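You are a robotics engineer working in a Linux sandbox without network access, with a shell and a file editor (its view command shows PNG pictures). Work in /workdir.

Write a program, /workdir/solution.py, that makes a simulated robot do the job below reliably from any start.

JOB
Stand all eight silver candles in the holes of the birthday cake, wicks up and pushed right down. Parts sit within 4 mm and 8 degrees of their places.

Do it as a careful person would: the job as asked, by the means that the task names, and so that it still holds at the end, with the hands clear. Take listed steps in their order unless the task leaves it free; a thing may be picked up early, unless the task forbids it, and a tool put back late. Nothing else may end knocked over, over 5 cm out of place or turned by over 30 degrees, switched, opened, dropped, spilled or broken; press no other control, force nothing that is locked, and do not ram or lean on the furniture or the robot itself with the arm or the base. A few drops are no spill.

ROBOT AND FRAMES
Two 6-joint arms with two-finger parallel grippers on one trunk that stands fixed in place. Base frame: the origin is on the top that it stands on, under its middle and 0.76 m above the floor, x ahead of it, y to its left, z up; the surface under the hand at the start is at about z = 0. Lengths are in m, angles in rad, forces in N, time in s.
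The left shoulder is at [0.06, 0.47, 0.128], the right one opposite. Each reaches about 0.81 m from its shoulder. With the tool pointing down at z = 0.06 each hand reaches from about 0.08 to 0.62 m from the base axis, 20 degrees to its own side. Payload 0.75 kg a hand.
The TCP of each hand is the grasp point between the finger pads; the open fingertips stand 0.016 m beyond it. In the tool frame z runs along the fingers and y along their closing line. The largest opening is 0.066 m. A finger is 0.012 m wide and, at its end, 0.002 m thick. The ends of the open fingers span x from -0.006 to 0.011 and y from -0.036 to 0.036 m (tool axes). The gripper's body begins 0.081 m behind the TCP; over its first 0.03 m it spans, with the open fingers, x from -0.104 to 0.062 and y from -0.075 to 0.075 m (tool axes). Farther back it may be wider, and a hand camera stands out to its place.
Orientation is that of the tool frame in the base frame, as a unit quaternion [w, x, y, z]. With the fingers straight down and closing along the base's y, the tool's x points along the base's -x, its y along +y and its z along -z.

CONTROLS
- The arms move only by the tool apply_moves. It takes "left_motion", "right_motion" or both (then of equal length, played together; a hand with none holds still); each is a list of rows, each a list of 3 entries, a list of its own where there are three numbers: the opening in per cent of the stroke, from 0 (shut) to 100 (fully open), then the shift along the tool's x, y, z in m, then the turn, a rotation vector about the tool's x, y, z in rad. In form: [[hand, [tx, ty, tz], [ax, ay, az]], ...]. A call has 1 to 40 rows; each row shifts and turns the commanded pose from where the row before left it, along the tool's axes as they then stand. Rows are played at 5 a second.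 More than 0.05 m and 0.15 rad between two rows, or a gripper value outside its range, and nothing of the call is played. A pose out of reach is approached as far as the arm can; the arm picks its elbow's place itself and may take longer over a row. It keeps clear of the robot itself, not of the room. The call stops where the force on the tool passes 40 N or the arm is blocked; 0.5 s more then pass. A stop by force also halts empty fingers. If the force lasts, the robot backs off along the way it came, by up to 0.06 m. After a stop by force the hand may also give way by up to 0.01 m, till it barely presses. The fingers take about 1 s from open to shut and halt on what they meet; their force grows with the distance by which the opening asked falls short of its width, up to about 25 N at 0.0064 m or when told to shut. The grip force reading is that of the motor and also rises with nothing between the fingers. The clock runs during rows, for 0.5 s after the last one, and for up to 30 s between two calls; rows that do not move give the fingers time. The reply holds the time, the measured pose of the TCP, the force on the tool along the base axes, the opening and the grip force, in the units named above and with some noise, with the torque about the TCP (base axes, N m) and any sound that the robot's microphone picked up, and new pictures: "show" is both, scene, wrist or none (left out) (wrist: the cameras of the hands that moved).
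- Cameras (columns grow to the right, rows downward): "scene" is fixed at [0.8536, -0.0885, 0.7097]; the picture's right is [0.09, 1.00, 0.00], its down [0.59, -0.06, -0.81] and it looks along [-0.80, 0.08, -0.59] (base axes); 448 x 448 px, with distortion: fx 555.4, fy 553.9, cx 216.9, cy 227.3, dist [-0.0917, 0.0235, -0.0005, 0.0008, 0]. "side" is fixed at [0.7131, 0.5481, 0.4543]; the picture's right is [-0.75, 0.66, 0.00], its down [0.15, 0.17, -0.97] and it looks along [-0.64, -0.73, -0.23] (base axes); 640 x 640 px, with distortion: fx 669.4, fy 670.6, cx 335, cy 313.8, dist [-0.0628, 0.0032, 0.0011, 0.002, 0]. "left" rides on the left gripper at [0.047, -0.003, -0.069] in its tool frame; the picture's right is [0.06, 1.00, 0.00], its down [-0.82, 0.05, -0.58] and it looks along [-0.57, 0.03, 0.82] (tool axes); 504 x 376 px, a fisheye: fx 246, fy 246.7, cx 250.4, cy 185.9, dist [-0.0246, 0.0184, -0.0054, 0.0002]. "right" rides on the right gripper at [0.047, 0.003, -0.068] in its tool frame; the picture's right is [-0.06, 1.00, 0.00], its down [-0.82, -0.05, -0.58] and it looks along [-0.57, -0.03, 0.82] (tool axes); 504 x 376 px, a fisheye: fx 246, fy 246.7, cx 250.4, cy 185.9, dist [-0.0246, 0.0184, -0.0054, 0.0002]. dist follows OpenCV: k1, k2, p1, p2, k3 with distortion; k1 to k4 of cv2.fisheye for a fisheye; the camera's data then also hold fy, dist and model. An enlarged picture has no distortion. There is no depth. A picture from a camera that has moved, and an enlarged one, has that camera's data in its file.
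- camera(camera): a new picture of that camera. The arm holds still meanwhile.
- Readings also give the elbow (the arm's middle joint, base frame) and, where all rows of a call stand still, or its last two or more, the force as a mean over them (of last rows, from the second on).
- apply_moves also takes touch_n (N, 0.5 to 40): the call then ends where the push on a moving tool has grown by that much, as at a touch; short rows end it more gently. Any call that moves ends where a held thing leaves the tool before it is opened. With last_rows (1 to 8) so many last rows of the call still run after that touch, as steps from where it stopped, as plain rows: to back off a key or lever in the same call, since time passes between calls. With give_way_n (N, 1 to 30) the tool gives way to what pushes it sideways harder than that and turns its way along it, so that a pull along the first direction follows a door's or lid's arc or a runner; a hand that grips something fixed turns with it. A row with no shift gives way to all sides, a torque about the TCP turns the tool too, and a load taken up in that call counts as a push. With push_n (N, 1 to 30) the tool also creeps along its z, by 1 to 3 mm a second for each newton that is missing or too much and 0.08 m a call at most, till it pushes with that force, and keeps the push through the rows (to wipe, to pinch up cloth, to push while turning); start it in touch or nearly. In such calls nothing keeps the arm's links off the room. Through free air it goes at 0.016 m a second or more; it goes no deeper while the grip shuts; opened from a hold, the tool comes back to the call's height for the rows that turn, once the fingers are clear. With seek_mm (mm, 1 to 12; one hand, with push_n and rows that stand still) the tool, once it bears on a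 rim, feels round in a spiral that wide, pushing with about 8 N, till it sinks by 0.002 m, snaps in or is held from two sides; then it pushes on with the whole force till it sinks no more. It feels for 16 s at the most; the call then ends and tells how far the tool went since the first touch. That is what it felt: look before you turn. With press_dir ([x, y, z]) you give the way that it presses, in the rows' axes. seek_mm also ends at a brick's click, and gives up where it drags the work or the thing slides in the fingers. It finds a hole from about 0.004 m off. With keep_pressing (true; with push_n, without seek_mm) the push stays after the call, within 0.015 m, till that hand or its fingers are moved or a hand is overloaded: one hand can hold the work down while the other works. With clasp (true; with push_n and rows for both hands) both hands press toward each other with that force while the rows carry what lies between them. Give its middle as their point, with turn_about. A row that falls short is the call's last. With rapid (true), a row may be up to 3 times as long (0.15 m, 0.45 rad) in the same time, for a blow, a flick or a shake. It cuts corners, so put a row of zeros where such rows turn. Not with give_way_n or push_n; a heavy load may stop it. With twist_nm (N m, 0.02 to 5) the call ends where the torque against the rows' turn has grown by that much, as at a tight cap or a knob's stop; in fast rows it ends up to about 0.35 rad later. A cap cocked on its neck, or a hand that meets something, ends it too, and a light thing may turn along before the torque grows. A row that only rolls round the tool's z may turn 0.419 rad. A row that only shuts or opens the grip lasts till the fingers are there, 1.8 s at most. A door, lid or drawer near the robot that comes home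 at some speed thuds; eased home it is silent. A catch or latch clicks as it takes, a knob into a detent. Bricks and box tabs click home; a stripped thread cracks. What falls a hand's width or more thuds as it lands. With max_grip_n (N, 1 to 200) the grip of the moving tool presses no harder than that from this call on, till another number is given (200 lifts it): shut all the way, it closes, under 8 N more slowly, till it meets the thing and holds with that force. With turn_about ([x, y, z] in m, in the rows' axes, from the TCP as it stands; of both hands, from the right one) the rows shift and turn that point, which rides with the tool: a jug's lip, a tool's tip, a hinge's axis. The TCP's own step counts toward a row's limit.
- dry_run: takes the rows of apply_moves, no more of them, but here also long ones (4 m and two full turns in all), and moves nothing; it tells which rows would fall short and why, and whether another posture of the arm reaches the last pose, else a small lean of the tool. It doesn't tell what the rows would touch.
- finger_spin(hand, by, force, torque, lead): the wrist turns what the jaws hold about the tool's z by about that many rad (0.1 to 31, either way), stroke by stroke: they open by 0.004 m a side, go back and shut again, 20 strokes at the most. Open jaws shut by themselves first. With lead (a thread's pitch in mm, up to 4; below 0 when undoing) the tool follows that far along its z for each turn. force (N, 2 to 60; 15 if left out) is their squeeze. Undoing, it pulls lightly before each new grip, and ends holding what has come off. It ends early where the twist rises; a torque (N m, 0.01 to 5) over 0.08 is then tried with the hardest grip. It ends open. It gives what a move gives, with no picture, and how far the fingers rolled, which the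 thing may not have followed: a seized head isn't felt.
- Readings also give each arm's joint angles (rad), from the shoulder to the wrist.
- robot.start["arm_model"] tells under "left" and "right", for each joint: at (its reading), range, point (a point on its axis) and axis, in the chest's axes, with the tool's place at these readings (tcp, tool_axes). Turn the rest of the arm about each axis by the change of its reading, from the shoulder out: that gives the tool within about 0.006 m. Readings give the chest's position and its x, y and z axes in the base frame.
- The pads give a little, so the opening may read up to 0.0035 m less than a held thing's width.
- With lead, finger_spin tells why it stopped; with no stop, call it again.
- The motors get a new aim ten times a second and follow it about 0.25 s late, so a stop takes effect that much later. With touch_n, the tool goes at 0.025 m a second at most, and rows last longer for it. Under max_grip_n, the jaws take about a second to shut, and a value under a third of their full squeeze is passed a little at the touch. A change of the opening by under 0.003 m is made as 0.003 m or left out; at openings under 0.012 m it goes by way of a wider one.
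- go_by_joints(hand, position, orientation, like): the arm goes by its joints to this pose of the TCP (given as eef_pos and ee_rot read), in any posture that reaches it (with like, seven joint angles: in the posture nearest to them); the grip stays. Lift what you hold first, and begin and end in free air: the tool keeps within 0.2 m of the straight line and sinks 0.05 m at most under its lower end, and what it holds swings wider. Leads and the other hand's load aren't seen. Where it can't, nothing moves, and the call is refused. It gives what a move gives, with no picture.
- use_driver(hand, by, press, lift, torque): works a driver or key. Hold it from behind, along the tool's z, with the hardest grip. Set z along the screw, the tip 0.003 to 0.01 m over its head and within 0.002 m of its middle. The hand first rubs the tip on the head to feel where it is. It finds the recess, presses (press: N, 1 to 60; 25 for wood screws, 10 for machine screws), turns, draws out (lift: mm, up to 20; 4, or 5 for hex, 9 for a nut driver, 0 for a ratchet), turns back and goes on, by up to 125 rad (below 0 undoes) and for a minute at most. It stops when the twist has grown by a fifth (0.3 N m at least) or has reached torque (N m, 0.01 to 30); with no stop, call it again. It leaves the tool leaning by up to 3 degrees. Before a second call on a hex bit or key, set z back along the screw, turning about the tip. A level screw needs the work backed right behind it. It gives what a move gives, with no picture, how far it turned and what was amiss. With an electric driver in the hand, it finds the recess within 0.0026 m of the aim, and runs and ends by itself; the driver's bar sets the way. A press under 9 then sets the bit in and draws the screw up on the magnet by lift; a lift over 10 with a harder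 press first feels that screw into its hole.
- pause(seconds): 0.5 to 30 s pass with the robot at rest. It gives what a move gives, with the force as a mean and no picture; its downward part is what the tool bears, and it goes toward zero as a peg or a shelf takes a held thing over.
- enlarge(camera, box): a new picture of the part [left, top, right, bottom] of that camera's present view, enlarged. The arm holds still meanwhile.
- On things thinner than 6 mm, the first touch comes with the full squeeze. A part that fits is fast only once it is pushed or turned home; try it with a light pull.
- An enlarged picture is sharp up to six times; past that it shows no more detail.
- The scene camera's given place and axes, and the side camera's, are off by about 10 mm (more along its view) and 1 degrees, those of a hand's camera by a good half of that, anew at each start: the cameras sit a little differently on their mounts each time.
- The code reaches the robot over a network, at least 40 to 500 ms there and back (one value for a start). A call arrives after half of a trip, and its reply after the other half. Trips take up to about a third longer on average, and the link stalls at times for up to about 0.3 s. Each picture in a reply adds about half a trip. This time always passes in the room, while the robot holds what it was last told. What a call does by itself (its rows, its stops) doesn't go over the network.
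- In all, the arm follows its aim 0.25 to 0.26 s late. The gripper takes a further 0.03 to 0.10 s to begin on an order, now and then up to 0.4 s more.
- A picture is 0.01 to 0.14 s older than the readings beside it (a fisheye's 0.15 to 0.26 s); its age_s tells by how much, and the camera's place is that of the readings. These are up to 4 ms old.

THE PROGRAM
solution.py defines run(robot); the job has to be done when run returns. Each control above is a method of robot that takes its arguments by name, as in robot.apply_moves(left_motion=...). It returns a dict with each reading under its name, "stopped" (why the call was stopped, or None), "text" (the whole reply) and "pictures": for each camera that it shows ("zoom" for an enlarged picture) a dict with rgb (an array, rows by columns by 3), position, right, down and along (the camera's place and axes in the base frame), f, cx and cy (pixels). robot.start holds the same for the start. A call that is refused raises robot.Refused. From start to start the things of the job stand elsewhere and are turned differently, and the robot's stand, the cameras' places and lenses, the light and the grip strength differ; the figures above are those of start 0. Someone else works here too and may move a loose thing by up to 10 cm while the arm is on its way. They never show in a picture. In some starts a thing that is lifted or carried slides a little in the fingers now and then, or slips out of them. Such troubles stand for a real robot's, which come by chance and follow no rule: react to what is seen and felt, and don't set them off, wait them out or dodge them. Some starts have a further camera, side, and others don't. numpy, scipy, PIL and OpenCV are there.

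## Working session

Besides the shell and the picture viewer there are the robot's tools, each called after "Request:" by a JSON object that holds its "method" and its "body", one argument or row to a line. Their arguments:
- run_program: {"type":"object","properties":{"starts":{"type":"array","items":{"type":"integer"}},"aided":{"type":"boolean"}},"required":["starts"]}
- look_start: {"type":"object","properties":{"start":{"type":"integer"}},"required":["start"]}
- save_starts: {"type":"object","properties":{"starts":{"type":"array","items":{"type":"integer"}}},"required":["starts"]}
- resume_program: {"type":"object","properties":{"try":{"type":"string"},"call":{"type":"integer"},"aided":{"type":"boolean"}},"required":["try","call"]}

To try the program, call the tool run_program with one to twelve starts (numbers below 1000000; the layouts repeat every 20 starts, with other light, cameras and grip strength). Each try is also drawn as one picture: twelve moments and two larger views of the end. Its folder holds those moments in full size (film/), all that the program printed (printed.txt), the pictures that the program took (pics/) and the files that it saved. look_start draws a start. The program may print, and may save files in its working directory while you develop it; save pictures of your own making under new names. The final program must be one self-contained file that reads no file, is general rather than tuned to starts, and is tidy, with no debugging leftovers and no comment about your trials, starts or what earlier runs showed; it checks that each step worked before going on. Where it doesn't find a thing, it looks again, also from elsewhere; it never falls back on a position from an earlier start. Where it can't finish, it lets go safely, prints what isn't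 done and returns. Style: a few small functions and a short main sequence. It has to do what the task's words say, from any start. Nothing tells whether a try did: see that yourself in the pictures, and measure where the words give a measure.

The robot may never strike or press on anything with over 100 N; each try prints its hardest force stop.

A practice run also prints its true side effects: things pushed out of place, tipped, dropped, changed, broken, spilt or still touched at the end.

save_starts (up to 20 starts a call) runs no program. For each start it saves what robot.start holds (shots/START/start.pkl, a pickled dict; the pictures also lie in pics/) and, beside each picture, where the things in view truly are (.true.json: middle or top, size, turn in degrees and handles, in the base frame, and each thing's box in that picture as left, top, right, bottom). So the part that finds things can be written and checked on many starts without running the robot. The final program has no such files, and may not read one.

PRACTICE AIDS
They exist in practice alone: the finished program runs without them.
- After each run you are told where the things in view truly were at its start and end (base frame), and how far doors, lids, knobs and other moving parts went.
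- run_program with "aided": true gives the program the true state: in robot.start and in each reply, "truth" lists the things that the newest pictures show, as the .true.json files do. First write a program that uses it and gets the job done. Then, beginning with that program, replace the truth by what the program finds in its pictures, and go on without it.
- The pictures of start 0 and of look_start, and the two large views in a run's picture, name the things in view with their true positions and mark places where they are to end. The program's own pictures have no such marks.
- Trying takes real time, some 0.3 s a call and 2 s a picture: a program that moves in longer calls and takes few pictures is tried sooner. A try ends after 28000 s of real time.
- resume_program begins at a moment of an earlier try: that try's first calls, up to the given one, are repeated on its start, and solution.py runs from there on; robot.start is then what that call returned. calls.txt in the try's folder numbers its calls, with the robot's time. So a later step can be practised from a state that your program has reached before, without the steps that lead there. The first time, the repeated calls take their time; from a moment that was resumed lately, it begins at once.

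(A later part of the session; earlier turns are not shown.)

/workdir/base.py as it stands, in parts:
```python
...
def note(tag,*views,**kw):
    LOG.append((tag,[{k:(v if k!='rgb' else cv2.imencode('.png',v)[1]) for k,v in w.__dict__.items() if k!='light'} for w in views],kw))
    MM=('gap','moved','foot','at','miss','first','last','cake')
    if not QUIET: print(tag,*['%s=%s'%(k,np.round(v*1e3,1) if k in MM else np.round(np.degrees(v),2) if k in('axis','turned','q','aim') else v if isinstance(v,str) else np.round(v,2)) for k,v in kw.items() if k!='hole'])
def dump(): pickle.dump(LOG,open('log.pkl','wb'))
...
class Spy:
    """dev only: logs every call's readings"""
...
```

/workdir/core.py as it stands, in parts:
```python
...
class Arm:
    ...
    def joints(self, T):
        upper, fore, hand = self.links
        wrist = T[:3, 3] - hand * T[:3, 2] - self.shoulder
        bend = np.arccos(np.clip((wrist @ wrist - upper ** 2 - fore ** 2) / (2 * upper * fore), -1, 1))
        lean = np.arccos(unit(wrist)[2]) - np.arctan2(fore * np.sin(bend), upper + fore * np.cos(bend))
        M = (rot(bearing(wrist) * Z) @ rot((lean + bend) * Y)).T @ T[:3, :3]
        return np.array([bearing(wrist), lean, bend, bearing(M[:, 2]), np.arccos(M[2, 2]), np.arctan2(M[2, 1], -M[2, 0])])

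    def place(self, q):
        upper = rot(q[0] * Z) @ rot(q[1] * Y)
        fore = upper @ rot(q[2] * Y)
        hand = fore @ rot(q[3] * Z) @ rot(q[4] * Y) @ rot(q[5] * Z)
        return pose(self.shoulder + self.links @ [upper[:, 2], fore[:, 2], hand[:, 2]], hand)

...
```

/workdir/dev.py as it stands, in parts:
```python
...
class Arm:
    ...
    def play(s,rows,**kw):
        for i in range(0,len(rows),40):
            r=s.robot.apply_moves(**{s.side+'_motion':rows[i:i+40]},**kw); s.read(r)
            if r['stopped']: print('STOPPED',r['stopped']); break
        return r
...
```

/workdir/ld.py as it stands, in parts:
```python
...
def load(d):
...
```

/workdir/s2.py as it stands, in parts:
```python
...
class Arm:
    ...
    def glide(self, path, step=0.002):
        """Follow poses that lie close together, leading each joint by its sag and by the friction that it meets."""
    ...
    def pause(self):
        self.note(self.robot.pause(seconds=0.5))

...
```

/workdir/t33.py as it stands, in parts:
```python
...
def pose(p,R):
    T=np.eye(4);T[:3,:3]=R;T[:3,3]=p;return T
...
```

```bash
cd /workdir && cat > t36.py <<'EOF'
import sys
from base import *
np.set_printoptions(precision=2,suppress=True,linewidth=250,formatter={'float':lambda x:'%6.2f'%x})
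L=pickle.load(open('runs/%s/log.pkl'%sys.argv[1],'rb'))
st=dict(L[0][2]); st['pictures']={k:dict(c,rgb=np.zeros((376,504,3),np.uint8)) for k,c in st['cams'].items()}
class R: start=st
A=Arm(R,'right'); D=np.degrees
aim=A.reading; n=0; j0=None
for t,v,kw in L:
    if t=='hole': n+=1
    if t=='call' and 'right_joint angles' in kw['reply']:
        rows=kw['args'].get('right_motion',[]); a0=A.joints(aim)
        for g,s,r in rows: aim=aim@pose(s,rot(r))
        j=np.array(kw['reply']['right_joint angles'])[[0,1,3,4,5,6]]+np.radians([0,11.23,-11.2,0,0,0])
        if str(n) in sys.argv[2] and (rows or np.abs(j-j0).max()>.003): print('%2d'%len(rows),'%.1f'%(kw['reply']['time']-t0),'daim',D(A.joints(aim)-a0),'dj',D(j-j0),'lead',D(A.joints(aim)-j),np.round(kw['reply']['right_ft_force']).astype(int))
        j0=j; t0=kw['reply']['time']
EOF
python t36.py 039_start40 123
```

```text
26 6.4 daim [-34.79  28.63 -38.95  19.65   0.74  10.09] dj [-34.89  27.90 -38.56  19.71   1.83  10.14] lead [  0.07   0.30  -1.35  -0.24  -0.28   0.57] [-9  0  0]
 0 8.6 daim [  0.00   0.00   0.00   0.00   0.00   0.00] dj [ -0.06   0.06  -0.29   0.00   0.00   0.00] lead [  0.13   0.24  -1.06  -0.24  -0.28   0.57] [-6  0  0]
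20 5.1 daim [ 15.20  22.45 -39.58   0.03  10.80  15.47] dj [ 15.18  21.89 -38.62  -0.11  10.08  15.41] lead [  0.14   0.69  -1.90  -0.21   0.43   0.62] [-14  -3  -2]
 3 1.3 daim [ -0.12  -0.85   0.64  -0.53  -0.34   1.44] dj [  0.00   0.00  -0.69  -0.06   0.00   1.38] lead [  0.02  -0.28  -0.47  -0.68  -0.02   0.69] [6 1 2]
 4 1.4 daim [  0.27   0.14  -0.59  -0.90   0.13   1.00] dj [  0.00   0.00  -0.40  -0.92   0.00   1.32] lead [  0.29  -0.14  -0.65  -0.66   0.11   0.37] [ 0 -1  0]
 6 1.8 daim [  0.42  -0.12   0.01  -1.83  -0.12  -0.57] dj [  0.52   0.52  -1.60  -1.72   0.11   0.46] lead [  0.20  -0.77   0.96  -0.78  -0.12  -0.65] [-2  0  1]
 5 1.6 daim [  0.21   0.47  -0.59  -1.01   0.89  -0.74] dj [  0.17   0.11   0.80  -1.32   0.46  -1.66] lead [  0.24  -0.42  -0.42  -0.47   0.31   0.27] [3 1 0]
 3 1.2 daim [  0.04   0.16   0.46   0.02  -0.19  -0.75] dj [  0.00   0.00   0.23  -0.06   0.00  -0.40] lead [  0.28  -0.26  -0.19  -0.39   0.12  -0.08] [7 0 2]
 3 1.3 daim [  0.03  -0.21   0.59  -0.14  -0.20  -0.77] dj [  0.11   0.00   0.11   0.00   0.00  -0.63] lead [  0.20  -0.47   0.23  -0.52  -0.09  -0.22] [-6 -2 -1]
 3 1.2 daim [ -0.05   0.05  -0.02  -0.06   0.11  -0.48] dj [  0.00   0.00  -0.40  -0.23   0.23  -0.06] lead [  0.15  -0.42   0.61  -0.35  -0.21  -0.64] [-15  -4  -3]
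 4 1.4 daim [  0.29  -0.04  -0.14  -1.21   0.08  -0.73] dj [  0.17   0.06   0.00  -0.86   0.00  -1.15] lead [  0.27  -0.51   0.47  -0.71  -0.13  -0.23] [6 2 2]
 4 1.4 daim [ -0.57   0.14  -0.11  -0.22   0.08   1.06] dj [ -0.06   0.00   0.23  -0.23   0.00   0.52] lead [ -0.25  -0.37   0.13  -0.70  -0.06   0.32] [-7 -1 -1]
 3 1.2 daim [  0.16   0.11  -0.14  -0.47   0.17  -0.67] dj [  0.00   0.00   0.06  -0.69   0.00  -0.52] lead [ -0.09  -0.27  -0.07  -0.48   0.12   0.17] [6 1 2]
27 6.0 daim [-15.64 -23.65  39.34   4.60 -11.60 -12.32] dj [-15.93 -22.17  39.19   4.47 -10.83 -12.38] lead [  0.19  -1.74  -0.04  -0.35  -0.65   0.22] [12  0 -1]
 6 2.2 daim [  0.07  -3.69   5.25   0.68  -3.31  -1.34] dj [  0.00  -3.90   5.33   0.80  -3.38  -1.43] lead [  0.26  -1.53  -0.12  -0.47  -0.58   0.32] [10 -1  0]
19 5.0 daim [ 14.93  23.07 -37.90  -0.79  11.00  12.96] dj [ 15.13  21.49 -37.53  -0.97  10.31  13.35] lead [  0.07   0.06  -0.49  -0.29   0.10  -0.07] [-13  -3  -3]
 4 1.5 daim [ -0.02  -0.76   0.21  -1.36  -0.25   1.06] dj [  0.00   0.00   0.00  -0.92  -0.23   0.57] lead [  0.04  -0.81  -0.23  -0.73   0.08   0.42] [10  3  2]
 5 1.6 daim [  0.42  -0.02   0.04  -1.35  -0.17  -0.46] dj [  0.17  -0.11   0.57  -1.49  -0.06  -0.40] lead [  0.28  -0.72  -0.76  -0.59  -0.03   0.36] [-6 -2 -3]
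 4 1.4 daim [  0.17   0.10   0.23  -0.43  -0.05  -0.69] dj [  0.11   0.00  -0.11  -0.40   0.06  -0.69] lead [  0.34  -0.62  -0.42  -0.62  -0.13   0.36] [4 0 0]
 4 1.5 daim [  0.19  -0.11   0.03  -0.55  -0.03  -0.25] dj [  0.17   0.00   0.52  -0.52  -0.06  -0.23] lead [  0.36  -0.73  -0.91  -0.66  -0.11   0.34] [7 2 0]
 3 1.2 daim [ -0.09  -0.03   0.29   0.17  -0.11  -0.39] dj [  0.11   0.00   0.00  -0.06  -0.11  -0.29] lead [  0.15  -0.76  -0.62  -0.43  -0.10   0.24] [8 1 1]
 3 1.3 daim [  0.02  -0.02   0.07  -0.81  -0.07  -0.14] dj [  0.00   0.00   0.00  -0.80   0.00  -0.11] lead [  0.18  -0.78  -0.55  -0.44  -0.17   0.21] [4 1 0]
 4 1.4 daim [ -0.36  -0.04   0.01  -0.31   0.06   0.31] dj [ -0.11   0.00   0.00  -0.23   0.00   0.23] lead [ -0.07  -0.81  -0.53  -0.52  -0.11   0.30] [7 1 0]
 4 1.4 daim [  0.16  -0.11   0.15  -0.62  -0.14  -0.81] dj [  0.11  -0.11  -0.29  -0.40  -0.11  -0.23] lead [ -0.02  -0.81  -0.10  -0.74  -0.14  -0.28] [-4 -1 -1]
 4 1.4 daim [  0.29   0.09  -0.30  -0.68   0.07  -0.18] dj [  0.11   0.00   0.40  -0.57  -0.29  -0.97] lead [  0.16  -0.72  -0.80  -0.84   0.21   0.51] [10  2  2]
27 6.0 daim [-16.09 -22.94  37.05   5.89 -10.51 -11.37] dj [-15.93 -22.17  35.70   5.33  -9.68 -10.49] lead [ -0.01  -1.49   0.44  -0.06  -0.62  -0.26] [10 -1  0]
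 7 2.5 daim [  0.44   4.78  -5.68  -0.80   3.07   0.96] dj [  0.11   3.27  -4.53  -0.23   2.46   0.52] lead [  0.31   0.03  -0.72  -0.62  -0.02   0.18] [-8  0 -1]
20 5.0 daim [ 14.95  22.30 -38.85   0.76  11.38  14.18] dj [ 15.18  22.23 -38.90   0.23  11.00  14.15] lead [  0.08   0.10  -0.67  -0.09   0.36   0.21] [-15  -3  -2]
 5 1.6 daim [  0.24  -0.71   0.21  -1.88  -0.26   0.25] dj [  0.00   0.00   0.00  -1.32   0.00   0.34] lead [  0.32  -0.73  -0.34  -0.65   0.10   0.12] [-3 -1 -1]
 5 1.7 daim [  0.36  -0.10   0.25  -1.42  -0.11  -1.12] dj [  0.34   0.00   0.00  -1.60   0.00  -1.03] lead [  0.34  -0.83  -0.09  -0.47  -0.01   0.02] [-1  0 -1]
 4 1.4 daim [  0.28   0.16  -0.18  -1.17   0.12  -0.45] dj [  0.46   0.00  -0.29  -0.97   0.00  -0.17] lead [  0.16  -0.67   0.02  -0.66   0.11  -0.26] [-7 -3 -2]
 3 1.3 daim [ -0.03   0.04  -0.34  -0.48  -0.01   0.72] dj [  0.00   0.00  -0.11  -0.63   0.00   0.11] lead [  0.13  -0.63  -0.21  -0.40   0.10   0.35] [-8 -2 -3]
 3 1.2 daim [  0.23  -0.17   0.22  -0.56  -0.15  -0.36] dj [  0.23   0.00   0.23  -0.57  -0.11   0.00] lead [  0.13  -0.80  -0.22  -0.38   0.07  -0.01] [10  3  1]
 3 1.2 daim [ -0.04  -0.15   0.26  -0.45  -0.17  -0.53] dj [  0.00   0.00   0.00  -0.29   0.00  -0.11] lead [  0.09  -0.95   0.04  -0.55  -0.10  -0.43] [0 0 0]
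 4 1.4 daim [ -0.45   0.20  -0.38  -0.31   0.12   0.86] dj [ -0.23   0.00  -0.11  -0.11   0.00   0.00] lead [ -0.13  -0.76  -0.23  -0.75   0.02   0.42] [3 1 1]
 4 1.4 daim [ -0.10  -0.16   0.13  -0.35  -0.04   0.37] dj [  0.00  -0.11  -0.17  -0.63   0.00   0.86] lead [ -0.23  -0.80   0.08  -0.47  -0.02  -0.06] [-8 -1 -3]
 4 1.4 daim [  0.59   0.09  -0.29  -1.11   0.05  -0.68] dj [  0.23   0.00   0.00  -0.97   0.00  -0.69] lead [  0.13  -0.71  -0.22  -0.60   0.03  -0.05] [1 1 0]
25 5.6 daim [-15.82 -23.44  38.35   3.50 -11.76 -11.50] dj [-15.81 -22.69  38.39   2.98 -11.17 -12.09] lead [  0.13  -1.47  -0.26  -0.08  -0.55   0.54] [12 -1  1]
```

```bash
cd /workdir && cat > flow.py <<'EOF'
from base import *
import base, traceback
def run(robot):
  base.QUIET=True; robot=Spy(robot)
  try:
    A=Arm(robot,'right'); r=np.radians
    A.go(REST['right'])
    q=r([-20,50,35,82,100,-88.]); A.go(A.place(q))
    q=r([-15,58,27,82,100,-88.]); A.glide([A.place(q)],0.011)
    note('hole',name='H')
    q=A.joints(A.aim)
    for i in range(4): A.play([A.aim]*3)
    for k in (3,3,3,3,0,0,0,3,3,5,5,4,4,0,0,3,3,3,3,0,0,0):
        d=np.eye(6)[k]*r({0:.3,3:-1,4:.6,5:.8}[k])
        A.play([A.place(q+d*s) for s in (.5,1,1)]); q=q+d
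    for k in (2,2,2,2,1,1,1):
        d=np.eye(6)[k]*r(.4)
        A.play([A.place(q+d*s) for s in (.5,1,1)]); q=q+d
  except Exception: traceback.print_exc(limit=-3)
  finally: dump()
EOF
```

```text
(no output)
```

Request:
{"method": "run_program", "body": {
  "starts": [40],
  "aided": true
}}

```text
start 40: the program ran to its end; ended at 68 s after 38 calls; force stops 0; side effects: none; picture: runs/040_start40/film.png
truly, at the start (base frame, m): silver birthday candle middle [0.203, 0.124, 0.072], turned 179.0 degrees; silver birthday candle middle [0.202, 0.082, 0.072], turned 179.0 degrees; silver birthday candle middle [0.202, 0.04, 0.072], turned 179.0 degrees; silver birthday candle middle [0.201, -0.002, 0.072], turned 179.0 degrees; silver birthday candle middle [0.2, -0.044, 0.072], turned 179.0 degrees; silver birthday candle middle [0.199, -0.086, 0.072], turned 179.0 degrees; silver birthday candle middle [0.199, -0.128, 0.072], turned 179.0 degrees; silver birthday candle middle [0.198, -0.17, 0.072], turned 179.0 degrees; pearl cake pick middle [0.496, -0.138, 0.242], turned -90.0 degrees; pearl cake pick middle [0.496, 0.01, 0.237], turned 90.0 degrees; chocolate birthday cake middle [0.47, -0.07, 0.157], turned 0.0 degrees; pearl cake pick middle [0.561, -0.066, 0.252], turned 0.0 degrees; greeting card middle [0.501, 0.52, 0.074], turned -85.0 degrees; black mobile phone middle [0.29, 0.44, 0.005], turned -80.0 degrees; phone side button middle [0.324, 0.408, 0.005], slid to -0.0 (shut 0.0, open 0.001); glass cake stand middle [0.47, -0.07, 0.053], turned 180.0 degrees
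truly, at the end (base frame, m): silver birthday candle middle [0.203, 0.124, 0.072], turned 179.0 degrees; silver birthday candle middle [0.202, 0.082, 0.072], turned 179.0 degrees; silver birthday candle middle [0.202, 0.04, 0.072], turned 179.0 degrees; silver birthday candle middle [0.201, -0.002, 0.072], turned 179.0 degrees; silver birthday candle middle [0.2, -0.044, 0.072], turned 179.0 degrees; silver birthday candle middle [0.199, -0.086, 0.072], turned 179.0 degrees; silver birthday candle middle [0.199, -0.128, 0.072], turned 179.0 degrees; silver birthday candle middle [0.198, -0.17, 0.072], turned 179.0 degrees; pearl cake pick middle [0.496, -0.138, 0.242], turned -90.0 degrees; side plate middle [0.84, -0.39, 0.029], turned 155.0 degrees; side plate middle [0.84, -0.391, 0.022], turned -178.0 degrees; side plate middle [0.84, -0.39, 0.016], turned -159.0 degrees; side plate middle [0.84, -0.39, 0.01], turned 157.0 degrees; greeting card middle [0.501, 0.52, 0.074], turned -85.0 degrees; brass candle snuffer middle [0.348, -0.367, 0.018], turned -2.0 degrees; black mobile phone middle [0.29, 0.44, 0.005], turned -80.0 degrees
truly, parts that move: phone side button slides from 0 (shut) to 1 (open) mm: -0 at the start, -0 to -0 on the way, -0 at the end; lighter trigger slides from 0 (shut) to 7 (open) mm: -0 at the start, -0 to -0 on the way, -0 at the end
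```

```bash
cd /workdir && python t36.py $(ls runs | tail -1) 1
```

```text
 3 1.2 daim [  0.00  -0.00   0.00  -0.00  -0.00  -0.00] dj [  0.00   0.00   0.00   0.00   0.00   0.00] lead [  0.22  -0.24  -1.09  -0.56   0.04   0.20] [-13   4  -3]
 3 1.2 daim [  0.00  -0.00   0.00  -0.00  -0.00  -0.00] dj [  0.00   0.00   0.00   0.00   0.00   0.00] lead [  0.22  -0.24  -1.09  -0.56   0.04   0.20] [-13   3  -2]
 3 1.1 daim [  0.00  -0.00   0.00  -0.00  -0.00  -0.00] dj [  0.00   0.00  -0.11   0.00   0.00   0.00] lead [  0.22  -0.24  -0.98  -0.56   0.04   0.20] [-10   4  -1]
 3 1.3 daim [  0.00  -0.00   0.00  -0.00  -0.00  -0.00] dj [  0.00   0.00   0.00   0.00   0.11   0.00] lead [  0.22  -0.24  -0.98  -0.56  -0.08   0.20] [-10   3  -2]
 3 1.1 daim [  0.00  -0.00   0.00  -1.00  -0.00  -0.00] dj [  0.00   0.06   0.11  -0.80  -0.11  -0.40] lead [  0.22  -0.30  -1.09  -0.76   0.04   0.60] [1 0 1]
 3 1.2 daim [  0.00   0.00  -0.00  -1.00  -0.00   0.00] dj [  0.00   0.00   0.00  -1.09   0.00   0.00] lead [  0.22  -0.30  -1.09  -0.67   0.04   0.60] [ 0 -1  1]
 3 1.2 daim [  0.00  -0.00   0.00  -1.00  -0.00   0.00] dj [  0.00   0.11  -0.57  -0.92   0.00   0.40] lead [  0.22  -0.42  -0.52  -0.75   0.04   0.20] [-15   3  -3]
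 3 1.2 daim [ -0.00  -0.00   0.00  -1.00   0.00  -0.00] dj [  0.00   0.00   0.34  -0.97   0.00  -0.11] lead [  0.22  -0.42  -0.86  -0.78   0.04   0.31] [-4  2  0]
 3 1.2 daim [  0.30  -0.00   0.00  -0.00   0.00  -0.00] dj [  0.11   0.29  -0.97   0.00   0.00   0.40] lead [  0.41  -0.70   0.11  -0.78   0.04  -0.09] [-6  1  0]
 3 1.2 daim [  0.30   0.00  -0.00   0.00   0.00   0.00] dj [  0.40   0.11   0.52   0.00   0.00  -0.11] lead [  0.31  -0.82  -0.40  -0.78   0.04   0.02] [ 8 -3  2]
 3 1.2 daim [  0.30  -0.00   0.00  -0.00   0.00  -0.00] dj [  0.29   0.00   0.00   0.00   0.00  -0.06] lead [  0.32  -0.82  -0.40  -0.78   0.04   0.08] [ 4 -1  1]
 3 1.2 daim [ -0.00  -0.00   0.00  -1.00  -0.00  -0.00] dj [  0.00  -0.11  -0.63  -0.80   0.00   0.46] lead [  0.32  -0.70   0.23  -0.98   0.04  -0.38] [-15   4  -3]
 3 1.2 daim [ -0.00   0.00  -0.00  -1.00   0.00   0.00] dj [  0.00   0.23  -0.29  -1.09   0.29   0.11] lead [  0.32  -0.93   0.51  -0.89  -0.25  -0.49] [-14   4  -3]
 3 1.2 daim [  0.00  -0.00   0.00  -0.00  -0.00   0.80] dj [  0.00   0.00   0.29  -0.11   0.00   0.23] lead [  0.32  -0.93   0.23  -0.77  -0.25   0.08] [2 0 1]
 3 1.1 daim [ -0.00  -0.00   0.00  -0.00  -0.00   0.80] dj [  0.00   0.00   0.11   0.00   0.00   0.97] lead [  0.32  -0.93   0.11  -0.77  -0.25  -0.09] [-6  2 -2]
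 3 1.2 daim [ -0.00  -0.00   0.00  -0.00   0.60  -0.00] dj [  0.11   0.06   0.29  -0.11   0.00  -0.11] lead [  0.21  -0.99  -0.17  -0.66   0.35   0.02] [4 0 1]
 3 1.2 daim [  0.00  -0.00   0.00  -0.00   0.60  -0.00] dj [  0.00  -0.06  -0.17   0.00   0.80   0.00] lead [  0.21  -0.93  -0.00  -0.66   0.15   0.02] [-12   4  -2]
 3 1.2 daim [  0.30  -0.00   0.00  -0.00  -0.00  -0.00] dj [  0.17   0.00  -0.11   0.00   0.11   0.52] lead [  0.33  -0.93   0.11  -0.66   0.03  -0.50] [-8  2 -1]
 3 1.2 daim [  0.30  -0.00   0.00  -0.00  -0.00  -0.00] dj [  0.40   0.06   0.11   0.00   0.00  -0.29] lead [  0.23  -0.99  -0.00  -0.66   0.03  -0.21] [10 -3  2]
 3 1.2 daim [ -0.00   0.00  -0.00  -1.00   0.00   0.00] dj [  0.00   0.00   0.69  -0.92   0.00  -0.52] lead [  0.23  -0.99  -0.69  -0.74   0.03   0.31] [ 9 -3  1]
 3 1.2 daim [ -0.00  -0.00   0.00  -1.00  -0.00  -0.00] dj [  0.00  -0.06   0.00  -0.86   0.00   0.11] lead [  0.23  -0.93  -0.69  -0.88   0.03   0.19] [-6  1 -3]
 3 1.2 daim [ -0.00  -0.00   0.00  -1.00  -0.00  -0.00] dj [  0.00   0.00   0.00  -0.80   0.00   0.11] lead [  0.23  -0.93  -0.69  -1.08   0.03   0.08] [-1  1  0]
 3 1.2 daim [  0.00   0.00  -0.00  -1.00   0.00   0.00] dj [  0.00   0.00  -0.11  -1.20   0.00   0.00] lead [  0.23  -0.93  -0.58  -0.88   0.03   0.08] [-2  1 -1]
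 3 1.2 daim [  0.30   0.00   0.00   0.00   0.00   0.00] dj [  0.23   0.06   0.23   0.00   0.00  -0.34] lead [  0.30  -0.99  -0.80  -0.88   0.03   0.42] [12 -3  2]
 3 1.2 daim [  0.30  -0.00   0.00  -0.00  -0.00  -0.00] dj [  0.40  -0.06  -0.11  -0.29  -0.11   0.34] lead [  0.20  -0.93  -0.69  -0.59   0.15   0.08] [-8  2 -3]
 3 1.2 daim [  0.30  -0.00   0.00   0.00   0.00  -0.00] dj [  0.17   0.00   0.52   0.00   0.00  -0.52] lead [  0.33  -0.93  -1.21  -0.59   0.15   0.59] [16 -4  2]
 3 1.2 daim [ -0.00  -0.00   0.40  -0.00   0.00  -0.00] dj [  0.00   0.00   0.06   0.00   0.00   0.11] lead [  0.33  -0.93  -0.86  -0.59   0.15   0.48] [12 -3  2]
 3 1.2 daim [ -0.00   0.00   0.40   0.00   0.00   0.00] dj [  0.00   0.00   0.00   0.00   0.23   0.17] lead [  0.33  -0.93  -0.46  -0.59  -0.08   0.31] [2 0 0]
 3 1.3 daim [ -0.00   0.00   0.40   0.00   0.00   0.00] dj [  0.11   0.00   0.23   0.00  -0.11   0.23] lead [  0.22  -0.93  -0.29  -0.59   0.03   0.08] [ 4 -1  1]
 3 1.2 daim [  0.00   0.00   0.40   0.00   0.00   0.00] dj [  0.00   0.00   0.17   0.00   0.00  -0.11] lead [  0.22  -0.93  -0.06  -0.59   0.03   0.19] [10 -2  2]
 3 1.2 daim [ -0.00   0.40   0.00  -0.00  -0.00  -0.00] dj [  0.00   0.00   0.63  -0.11   0.00  -0.11] lead [  0.22  -0.53  -0.69  -0.48   0.03   0.31] [10 -2  3]
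 3 1.2 daim [ -0.00   0.40   0.00  -0.00  -0.00  -0.00] dj [  0.00   0.00   0.17   0.00   0.00   0.00] lead [  0.22  -0.13  -0.87  -0.48   0.03   0.31] [ 6 -1  3]
 3 1.2 daim [ -0.00   0.40  -0.00   0.00   0.00   0.00] dj [  0.00   0.17   0.40   0.11  -0.11   0.11] lead [  0.22   0.10  -1.27  -0.59   0.15   0.19] [-13   4  -2]
```

```bash
cd /workdir && cat > flow.py <<'EOF'
from base import *
import base, traceback
def run(robot):
  base.QUIET=True; robot=Spy(robot)
  try:
    A=Arm(robot,'right'); r=np.radians
    A.go(REST['right'])
    q=r([-20,50,35,82,100,-88.]); A.go(A.place(q))
    q=r([-15,58,27,82,100,-88.]); A.glide([A.place(q)],0.011)
    note('hole',name='H')
    q=A.joints(A.aim)
    for i in range(12): A.play([A.place(q+np.eye(6)[3]*r(-1)*((i+1)%2))])
    for i in range(8): A.play([A.place(q+np.eye(6)[3]*r(-.02)*(i+1))])
    for i in range(8): A.play([A.place(q+np.eye(6)[3]*r(-.2)*(i+2))])
    q=A.joints(A.aim)
    for i in range(8): A.play([A.place(q+np.eye(6)[3]*r(-.1)*(i*10+k+1)) for k in range(10)])
  except Exception: traceback.print_exc(limit=-3)
  finally: dump()
EOF
```

```text
(no output)
```

Request:
{"method": "run_program", "body": {
  "starts": [40],
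  "aided": true
}}

```text
start 40: the program ran to its end; ended at 72 s after 41 calls; force stops 0; side effects: none; picture: runs/041_start40/film.png
truly, at the start (base frame, m): silver birthday candle middle [0.203, 0.124, 0.072], turned 179.0 degrees; silver birthday candle middle [0.202, 0.082, 0.072], turned 179.0 degrees; silver birthday candle middle [0.202, 0.04, 0.072], turned 179.0 degrees; silver birthday candle middle [0.201, -0.002, 0.072], turned 179.0 degrees; silver birthday candle middle [0.2, -0.044, 0.072], turned 179.0 degrees; silver birthday candle middle [0.199, -0.086, 0.072], turned 179.0 degrees; silver birthday candle middle [0.199, -0.128, 0.072], turned 179.0 degrees; silver birthday candle middle [0.198, -0.17, 0.072], turned 179.0 degrees; pearl cake pick middle [0.496, -0.138, 0.242], turned -90.0 degrees; pearl cake pick middle [0.496, 0.01, 0.237], turned 90.0 degrees; chocolate birthday cake middle [0.47, -0.07, 0.157], turned 0.0 degrees; pearl cake pick middle [0.561, -0.066, 0.252], turned 0.0 degrees; greeting card middle [0.501, 0.52, 0.074], turned -85.0 degrees; black mobile phone middle [0.29, 0.44, 0.005], turned -80.0 degrees; phone side button middle [0.324, 0.408, 0.005], slid to -0.0 (shut 0.0, open 0.001); glass cake stand middle [0.47, -0.07, 0.053], turned 180.0 degrees
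truly, at the end (base frame, m): silver birthday candle middle [0.203, 0.124, 0.072], turned 179.0 degrees; silver birthday candle middle [0.202, 0.082, 0.072], turned 179.0 degrees; silver birthday candle middle [0.202, 0.04, 0.072], turned 179.0 degrees; silver birthday candle middle [0.201, -0.002, 0.072], turned 179.0 degrees; silver birthday candle middle [0.2, -0.044, 0.072], turned 179.0 degrees; silver birthday candle middle [0.199, -0.086, 0.072], turned 179.0 degrees; silver birthday candle middle [0.199, -0.128, 0.072], turned 179.0 degrees; silver birthday candle middle [0.198, -0.17, 0.072], turned 179.0 degrees; pearl cake pick middle [0.496, -0.138, 0.242], turned -90.0 degrees; side plate middle [0.84, -0.39, 0.029], turned 155.0 degrees; side plate middle [0.84, -0.391, 0.022], turned -178.0 degrees; side plate middle [0.84, -0.39, 0.016], turned -159.0 degrees; side plate middle [0.84, -0.39, 0.01], turned 157.0 degrees; greeting card middle [0.501, 0.52, 0.074], turned -85.0 degrees; black mobile phone middle [0.29, 0.44, 0.005], turned -80.0 degrees; phone side button middle [0.324, 0.408, 0.005], slid to -0.0 (shut 0.0, open 0.001)
truly, parts that move: phone side button slides from 0 (shut) to 1 (open) mm: -0 at the start, -0 to -0 on the way, -0 at the end; lighter trigger slides from 0 (shut) to 7 (open) mm: -0 at the start, -0 to -0 on the way, -0 at the end
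```

```bash
cd /workdir && python t36.py $(ls runs | tail -1) 1 | sed 's/daim.*dj/dj/'
```

```text
 1 0.8 dj [  0.00   0.29  -0.74  -0.92  -0.06  -0.11] lead [  0.24  -0.53  -0.39  -0.90  -0.18   0.30] [-14   3  -3]
 1 0.8 dj [  0.00   0.11  -0.06   0.52   0.06   0.11] lead [  0.24  -0.65  -0.33  -0.42  -0.24   0.18] [-9  2 -1]
 1 0.8 dj [  0.00   0.00   0.00  -0.40  -0.06   0.00] lead [  0.24  -0.65  -0.33  -1.02  -0.18   0.18] [-12   2  -1]
 1 1.0 dj [  0.11   0.00  -0.23   0.29   0.00   0.00] lead [  0.13  -0.65  -0.10  -0.31  -0.18   0.18] [-3  1  0]
 1 0.8 dj [  0.00   0.00   0.00  -0.40   0.00   0.11] lead [  0.13  -0.65  -0.10  -0.90  -0.18   0.07] [ 2 -1  1]
 1 0.7 dj [  0.00   0.06   0.52   0.57   0.00  -0.40] lead [  0.13  -0.70  -0.61  -0.48  -0.18   0.47] [ 7 -3  1]
 1 0.8 dj [  0.00   0.00   0.11  -0.46   0.00   0.17] lead [  0.13  -0.70  -0.73  -1.02  -0.18   0.30] [-1  0 -1]
 1 0.8 dj [  0.00  -0.06   0.00   0.17   0.00   0.23] lead [  0.13  -0.65  -0.73  -0.19  -0.18   0.07] [-8  2 -2]
 1 0.8 dj [  0.00   0.00  -0.63  -0.17   0.00   0.00] lead [  0.13  -0.65  -0.10  -1.02  -0.18   0.07] [-14   3  -3]
 1 0.8 dj [  0.00   0.06  -0.11   0.17   0.00   0.52] lead [  0.13  -0.70   0.02  -0.19  -0.18  -0.45] [-11   3  -3]
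 1 0.8 dj [  0.00   0.00   0.34  -0.29   0.00  -0.74] lead [  0.13  -0.70  -0.33  -0.90  -0.18   0.30] [ 7 -2  2]
 1 0.8 dj [  0.00   0.00   0.06   0.29   0.00   0.11] lead [  0.13  -0.70  -0.39  -0.19  -0.18   0.18] [-9  3 -2]
 1 0.8 dj [  0.00   0.00  -0.06   0.11   0.00   0.00] lead [  0.13  -0.70  -0.33  -0.33  -0.18   0.18] [-6  2 -2]
 1 0.8 dj [  0.00   0.00   0.00   0.00   0.00   0.00] lead [  0.13  -0.70  -0.33  -0.35  -0.18   0.18] [-7  2 -2]
 1 0.8 dj [  0.00   0.00   0.00   0.00   0.00   0.00] lead [  0.13  -0.70  -0.33  -0.37  -0.18   0.18] [-6  2  0]
 1 0.8 dj [  0.00   0.00   0.00   0.00   0.00  -0.11] lead [  0.13  -0.70  -0.33  -0.39  -0.18   0.30] [ 3 -2  1]
 1 0.8 dj [  0.00   0.00   0.00   0.00   0.00   0.11] lead [  0.13  -0.70  -0.33  -0.41  -0.18   0.18] [-7  2 -1]
 1 0.7 dj [  0.00   0.00   0.00   0.00  -0.11   0.00] lead [  0.13  -0.70  -0.33  -0.43  -0.06   0.18] [ 3 -1  2]
 1 0.8 dj [  0.00   0.00   0.00   0.00   0.00   0.00] lead [  0.13  -0.70  -0.33  -0.45  -0.06   0.18] [ 4 -2  1]
 1 0.9 dj [  0.00   0.00   0.00   0.00   0.00   0.00] lead [  0.13  -0.70  -0.33  -0.47  -0.06   0.18] [ 3 -1  1]
 1 0.7 dj [  0.00   0.00   0.17   0.00   0.00  -0.11] lead [  0.13  -0.70  -0.50  -0.71  -0.06   0.30] [ 9 -2  2]
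 1 0.9 dj [  0.00   0.00   0.11   0.00   0.00   0.00] lead [  0.13  -0.70  -0.61  -0.91  -0.06   0.30] [-4  1  0]
 1 0.7 dj [  0.00   0.00  -0.11  -0.29   0.00   0.00] lead [  0.13  -0.70  -0.50  -0.82  -0.06   0.30] [-6  1 -1]
 1 0.9 dj [  0.00   0.00   0.00   0.00   0.00   0.00] lead [  0.13  -0.70  -0.50  -1.02  -0.06   0.30] [-1  0  0]
 1 0.8 dj [  0.00   0.00   0.00  -0.40   0.00  -0.17] lead [  0.13  -0.70  -0.50  -0.82  -0.06   0.47] [5 0 2]
 1 0.7 dj [  0.00   0.00   0.00  -0.34   0.00   0.40] lead [  0.13  -0.70  -0.50  -0.67  -0.06   0.07] [-11   2  -4]
 1 0.8 dj [  0.00   0.00   0.00  -0.06   0.00   0.00] lead [  0.13  -0.70  -0.50  -0.82  -0.06   0.07] [-7  2 -2]
 1 0.8 dj [  0.00   0.11  -0.80   0.00   0.00   0.29] lead [  0.13  -0.82   0.30  -1.02  -0.06  -0.22] [-14   4  -2]
10 2.6 dj [  0.00   0.11   0.63  -1.09   0.00  -0.29] lead [  0.13  -0.93  -0.33  -0.93  -0.06   0.07] [ 9 -3  2]
10 2.6 dj [  0.00   0.00   0.40  -1.32  -0.11  -0.40] lead [  0.13  -0.93  -0.73  -0.61   0.05   0.47] [ 3 -1  0]
10 2.6 dj [  0.00   0.00   0.00  -0.69   0.00   0.17] lead [  0.13  -0.93  -0.73  -0.92   0.05   0.30] [ 8 -2  2]
10 2.6 dj [  0.00  -0.11   0.00  -0.92   0.00   0.23] lead [  0.13  -0.82  -0.73  -1.01   0.05   0.07] [ 5 -2  1]
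10 2.6 dj [  0.00   0.00  -0.40  -1.09   0.23   0.17] lead [  0.13  -0.82  -0.33  -0.92  -0.18  -0.10] [-2  1 -2]
10 2.6 dj [  0.00   0.00   0.06  -1.03   0.00   0.23] lead [  0.13  -0.82  -0.39  -0.89  -0.18  -0.33] [1 0 0]
10 2.6 dj [  0.00   0.00   0.52  -0.86   0.00  -0.23] lead [  0.13  -0.82  -0.90  -1.03  -0.18  -0.10] [-3  2 -1]
10 2.6 dj [  0.00   0.00  -0.92  -1.20   0.17   0.34] lead [  0.13  -0.82   0.02  -0.82  -0.35  -0.45] [ 7 -1  1]
```

```bash
cd /workdir
cat > flow.py <<'EOF'
from base import *
import base, traceback
def tour(A):
    r=np.radians
    for q in ([40,10,80,-10,80,20],[20,20,90,30,70,-40],[0,30,70,60,90,-80],[-15,45,50,82,100,-88.],[-15,52,38,82,100,-88.],[-15,58,27,82,100,-88.],[-15,52,38,82,100,-88.],[-15,45,50,82,100,-88.],[0,30,70,60,90,-80],[20,20,90,30,70,-40],[40,10,80,-10,80,20]):
        q=r(q); q[0]-=.5; q0=A.joints(A.aim); n=int(np.abs(q-q0).sum()/.1)+2
        A.play([A.place(q0+(q-q0)*k/n) for k in list(range(1,n+1))+[n]])
        print(np.degrees(A.joints(A.aim)-A.joints(A.reading)),(A.aim-A.reading)[:3,3]*1e3)
def run(robot):
  base.QUIET=True; robot=Spy(robot)
  try:
    A=Arm(robot,'right'); r=np.radians
    A.go(REST['right'])
    tour(A)
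    rep=robot.pause(seconds=.5)
    rep2=robot.go_by_joints(hand='right',position=rep['right_eef_pos'],orientation=rep['right_ee_rot'],like=rep['right_joint angles'])
    print(rep2['text'][:300])
    A.note(rep); A.aim=A.reading; A.note(rep2); print((A.aim-A.reading)[:3,3]*1e3)
    tour(A)
  except Exception: traceback.print_exc(limit=-3)
  finally: dump()
EOF
```

```text
(no output)
```

Request:
{"method": "run_program", "body": {
  "starts": [37],
  "aided": true
}}

```text
start 37: the program ran to its end; ended at 98 s after 25 calls; force stops 0; side effects: none; picture: runs/042_start37/film.png
truly, at the start (base frame, m): silver birthday candle middle [0.215, 0.179, 0.072], turned 178.0 degrees; silver birthday candle middle [0.213, 0.137, 0.072], turned 178.0 degrees; silver birthday candle middle [0.211, 0.095, 0.072], turned 178.0 degrees; silver birthday candle middle [0.21, 0.053, 0.072], turned 178.0 degrees; silver birthday candle middle [0.208, 0.011, 0.072], turned 178.0 degrees; silver birthday candle middle [0.207, -0.031, 0.072], turned 178.0 degrees; silver birthday candle middle [0.205, -0.073, 0.072], turned 178.0 degrees; silver birthday candle middle [0.203, -0.115, 0.072], turned 178.0 degrees; blue flip cap middle [0.172, -0.621, 0.197], turned to 170.0 degrees (shut 0.0, open 170.0); camera power button middle [0.242, -0.448, 0.06], slid to -0.0 (shut 0.0, open 0.002); blue shaker lid middle [0.124, -0.629, 0.179], turned 180.0 degrees; camera shutter button middle [0.218, -0.441, 0.06], slid to -0.0 (shut 0.0, open 0.002); pearl cake pick middle [0.496, 0.011, 0.237], turned 90.0 degrees; black compact camera middle [0.25, -0.45, 0.03], turned -15.0 degrees; camera battery flap middle [0.2, -0.437, 0.029], turned to 0.0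 degrees (shut 0.0, open 110.0); camera wrist strap middle [0.359, -0.472, 0.002]
truly, at the end (base frame, m): silver birthday candle middle [0.215, 0.179, 0.072], turned 178.0 degrees; silver birthday candle middle [0.213, 0.137, 0.072], turned 178.0 degrees; silver birthday candle middle [0.211, 0.095, 0.072], turned 178.0 degrees; silver birthday candle middle [0.21, 0.053, 0.072], turned 178.0 degrees; silver birthday candle middle [0.208, 0.011, 0.072], turned 178.0 degrees; silver birthday candle middle [0.207, -0.031, 0.072], turned 178.0 degrees; silver birthday candle middle [0.205, -0.073, 0.072], turned 178.0 degrees; silver birthday candle middle [0.203, -0.115, 0.072], turned 178.0 degrees; brass candle snuffer middle [0.348, -0.367, 0.018], turned -2.0 degrees; camera wrist strap middle [0.359, -0.472, 0.002]; clean fork middle [0.56, -0.48, 0.008], turned -93.0 degrees; camera power button middle [0.242, -0.448, 0.06], slid to -0.0 (shut 0.0, open 0.002); clean fork middle [0.595, -0.484, 0.008], turned -91.0 degrees; black compact camera middle [0.25, -0.45, 0.03], turned -15.0 degrees; camera shutter button middle [0.218, -0.441, 0.06], slid to -0.0 (shut 0.0, open 0.002); pearl cake pick middle [0.496, -0.138, 0.242], turned -90.0 degrees
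truly, parts that move: blue flip cap turns from 0 (shut) to 170 (open) degrees: 170 at the start, 170 to 170 on the way, 170 at the end; camera power button slides from 0 (shut) to 2 (open) mm: -0 at the start, -0 to -0 on the way, -0 at the end; camera shutter button slides from 0 (shut) to 2 (open) mm: -0 at the start, -0 to -0 on the way, -0 at the end; camera battery flap turns from 0 (shut) to 110 (open) degrees: 0 at the start, 0 to 0 on the way, 0 at the end; lighter safety slide slides from 0 (shut) to 8 (open) mm: -0 at the start, -0 to -0 on the way, -0 at the end; lighter trigger slides from 0 (shut) to 7 (open) mm: -0 at the start, -0 to -0 on the way, -0 at the end
[-0.07  0.17 -0.36 -0.06 -0.04 -0.05] [ 1.75 -0.37  1.02]
[-0.16  0.09  0.62  0.35 -0.35 -0.41] [-1.35 -0.1  -3.27]
[-0.13 -0.23 -0.02  0.1  -0.05 -0.41] [-0.17 -0.78  2.09]
[ 0.03 -0.27 -0.14  0.15 -0.14 -0.39] [0.11 0.45 3.37]
[ 0.   -0.18 -0.14  0.12  0.02 -0.36] [-0.32  0.42  2.62]
[-0.03 -0.4   0.15  0.12  0.02 -0.65] [-0.94  0.6   3.32]
[-0.01 -2.13  1.27  0.08 -0.04 -0.58] [-4.52  4.22 13.32]
[ 0.03 -1.81  0.57  0.12 -0.07 -0.24] [-3.69  3.95 12.97]
[ 0.21 -1.51  0.57 -0.14 -0.49 -0.22] [-2.37  2.82  7.89]
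[ 0.07 -1.14  0.42  0.04 -0.21  0.09] [-1.45  0.7   5.83]
[ 0.03 -0.71 -0.65 -0.05 -0.06  0.07] [1.15 0.23 8.62]
time: 55.5
left_eef_pos: [0.2543, 0.1388, 0.3504]
left_ee_rot: [-0.003, 0.001, 1.0, 0.006]
left_ft_force: [-0.8, 0.7, -0.8]
left_moment: [-0.04, 0.0, -0.01]
left_grip_width: 0.066
left_grip_force: 0.0
left_joint angles: [1.04, 0.215, 0.0, 0.864, 0.0, 2.075, 1.037]
left_elbow: [0.1219, 0.365, 0.408]

[-0.3 -0.6  1.6]
[-0.01 -0.95 -0.54 -0.11 -0.15  0.04] [ 0.75 -0.27  9.72]
[-0.13 -0.21 -0.13  0.37 -0.15 -0.45] [ 1.55 -0.2   2.63]
[-0.2  -0.39 -0.67  0.62  0.08 -0.11] [ 1.33 -1.18  8.09]
[-0.05 -0.36 -0.99  0.68  0.17  0.12] [-0.29  0.05  9.87]
[-0.09 -0.26 -0.9   0.58  0.09 -0.08] [-0.52 -0.28  8.42]
[-0.1   0.02 -1.47  0.65  0.29  0.15] [-0.94 -0.2   8.82]
[-0.06 -2.09 -0.25  0.54 -0.05  0.29] [-3.72  3.22 21.52]
[-0.02 -1.95 -0.19  0.59  0.12  0.08] [-3.79  3.65 19.27]
[ 0.11 -1.69 -0.26  0.11 -0.04 -0.02] [-1.77  2.12 14.29]
[ 0.22 -1.25 -0.27  0.12 -0.09  0.31] [ 1.55  1.6  10.13]
[ 0.12 -1.05 -1.29 -0.31  0.39 -0.03] [ 1.45  0.03 14.52]
```

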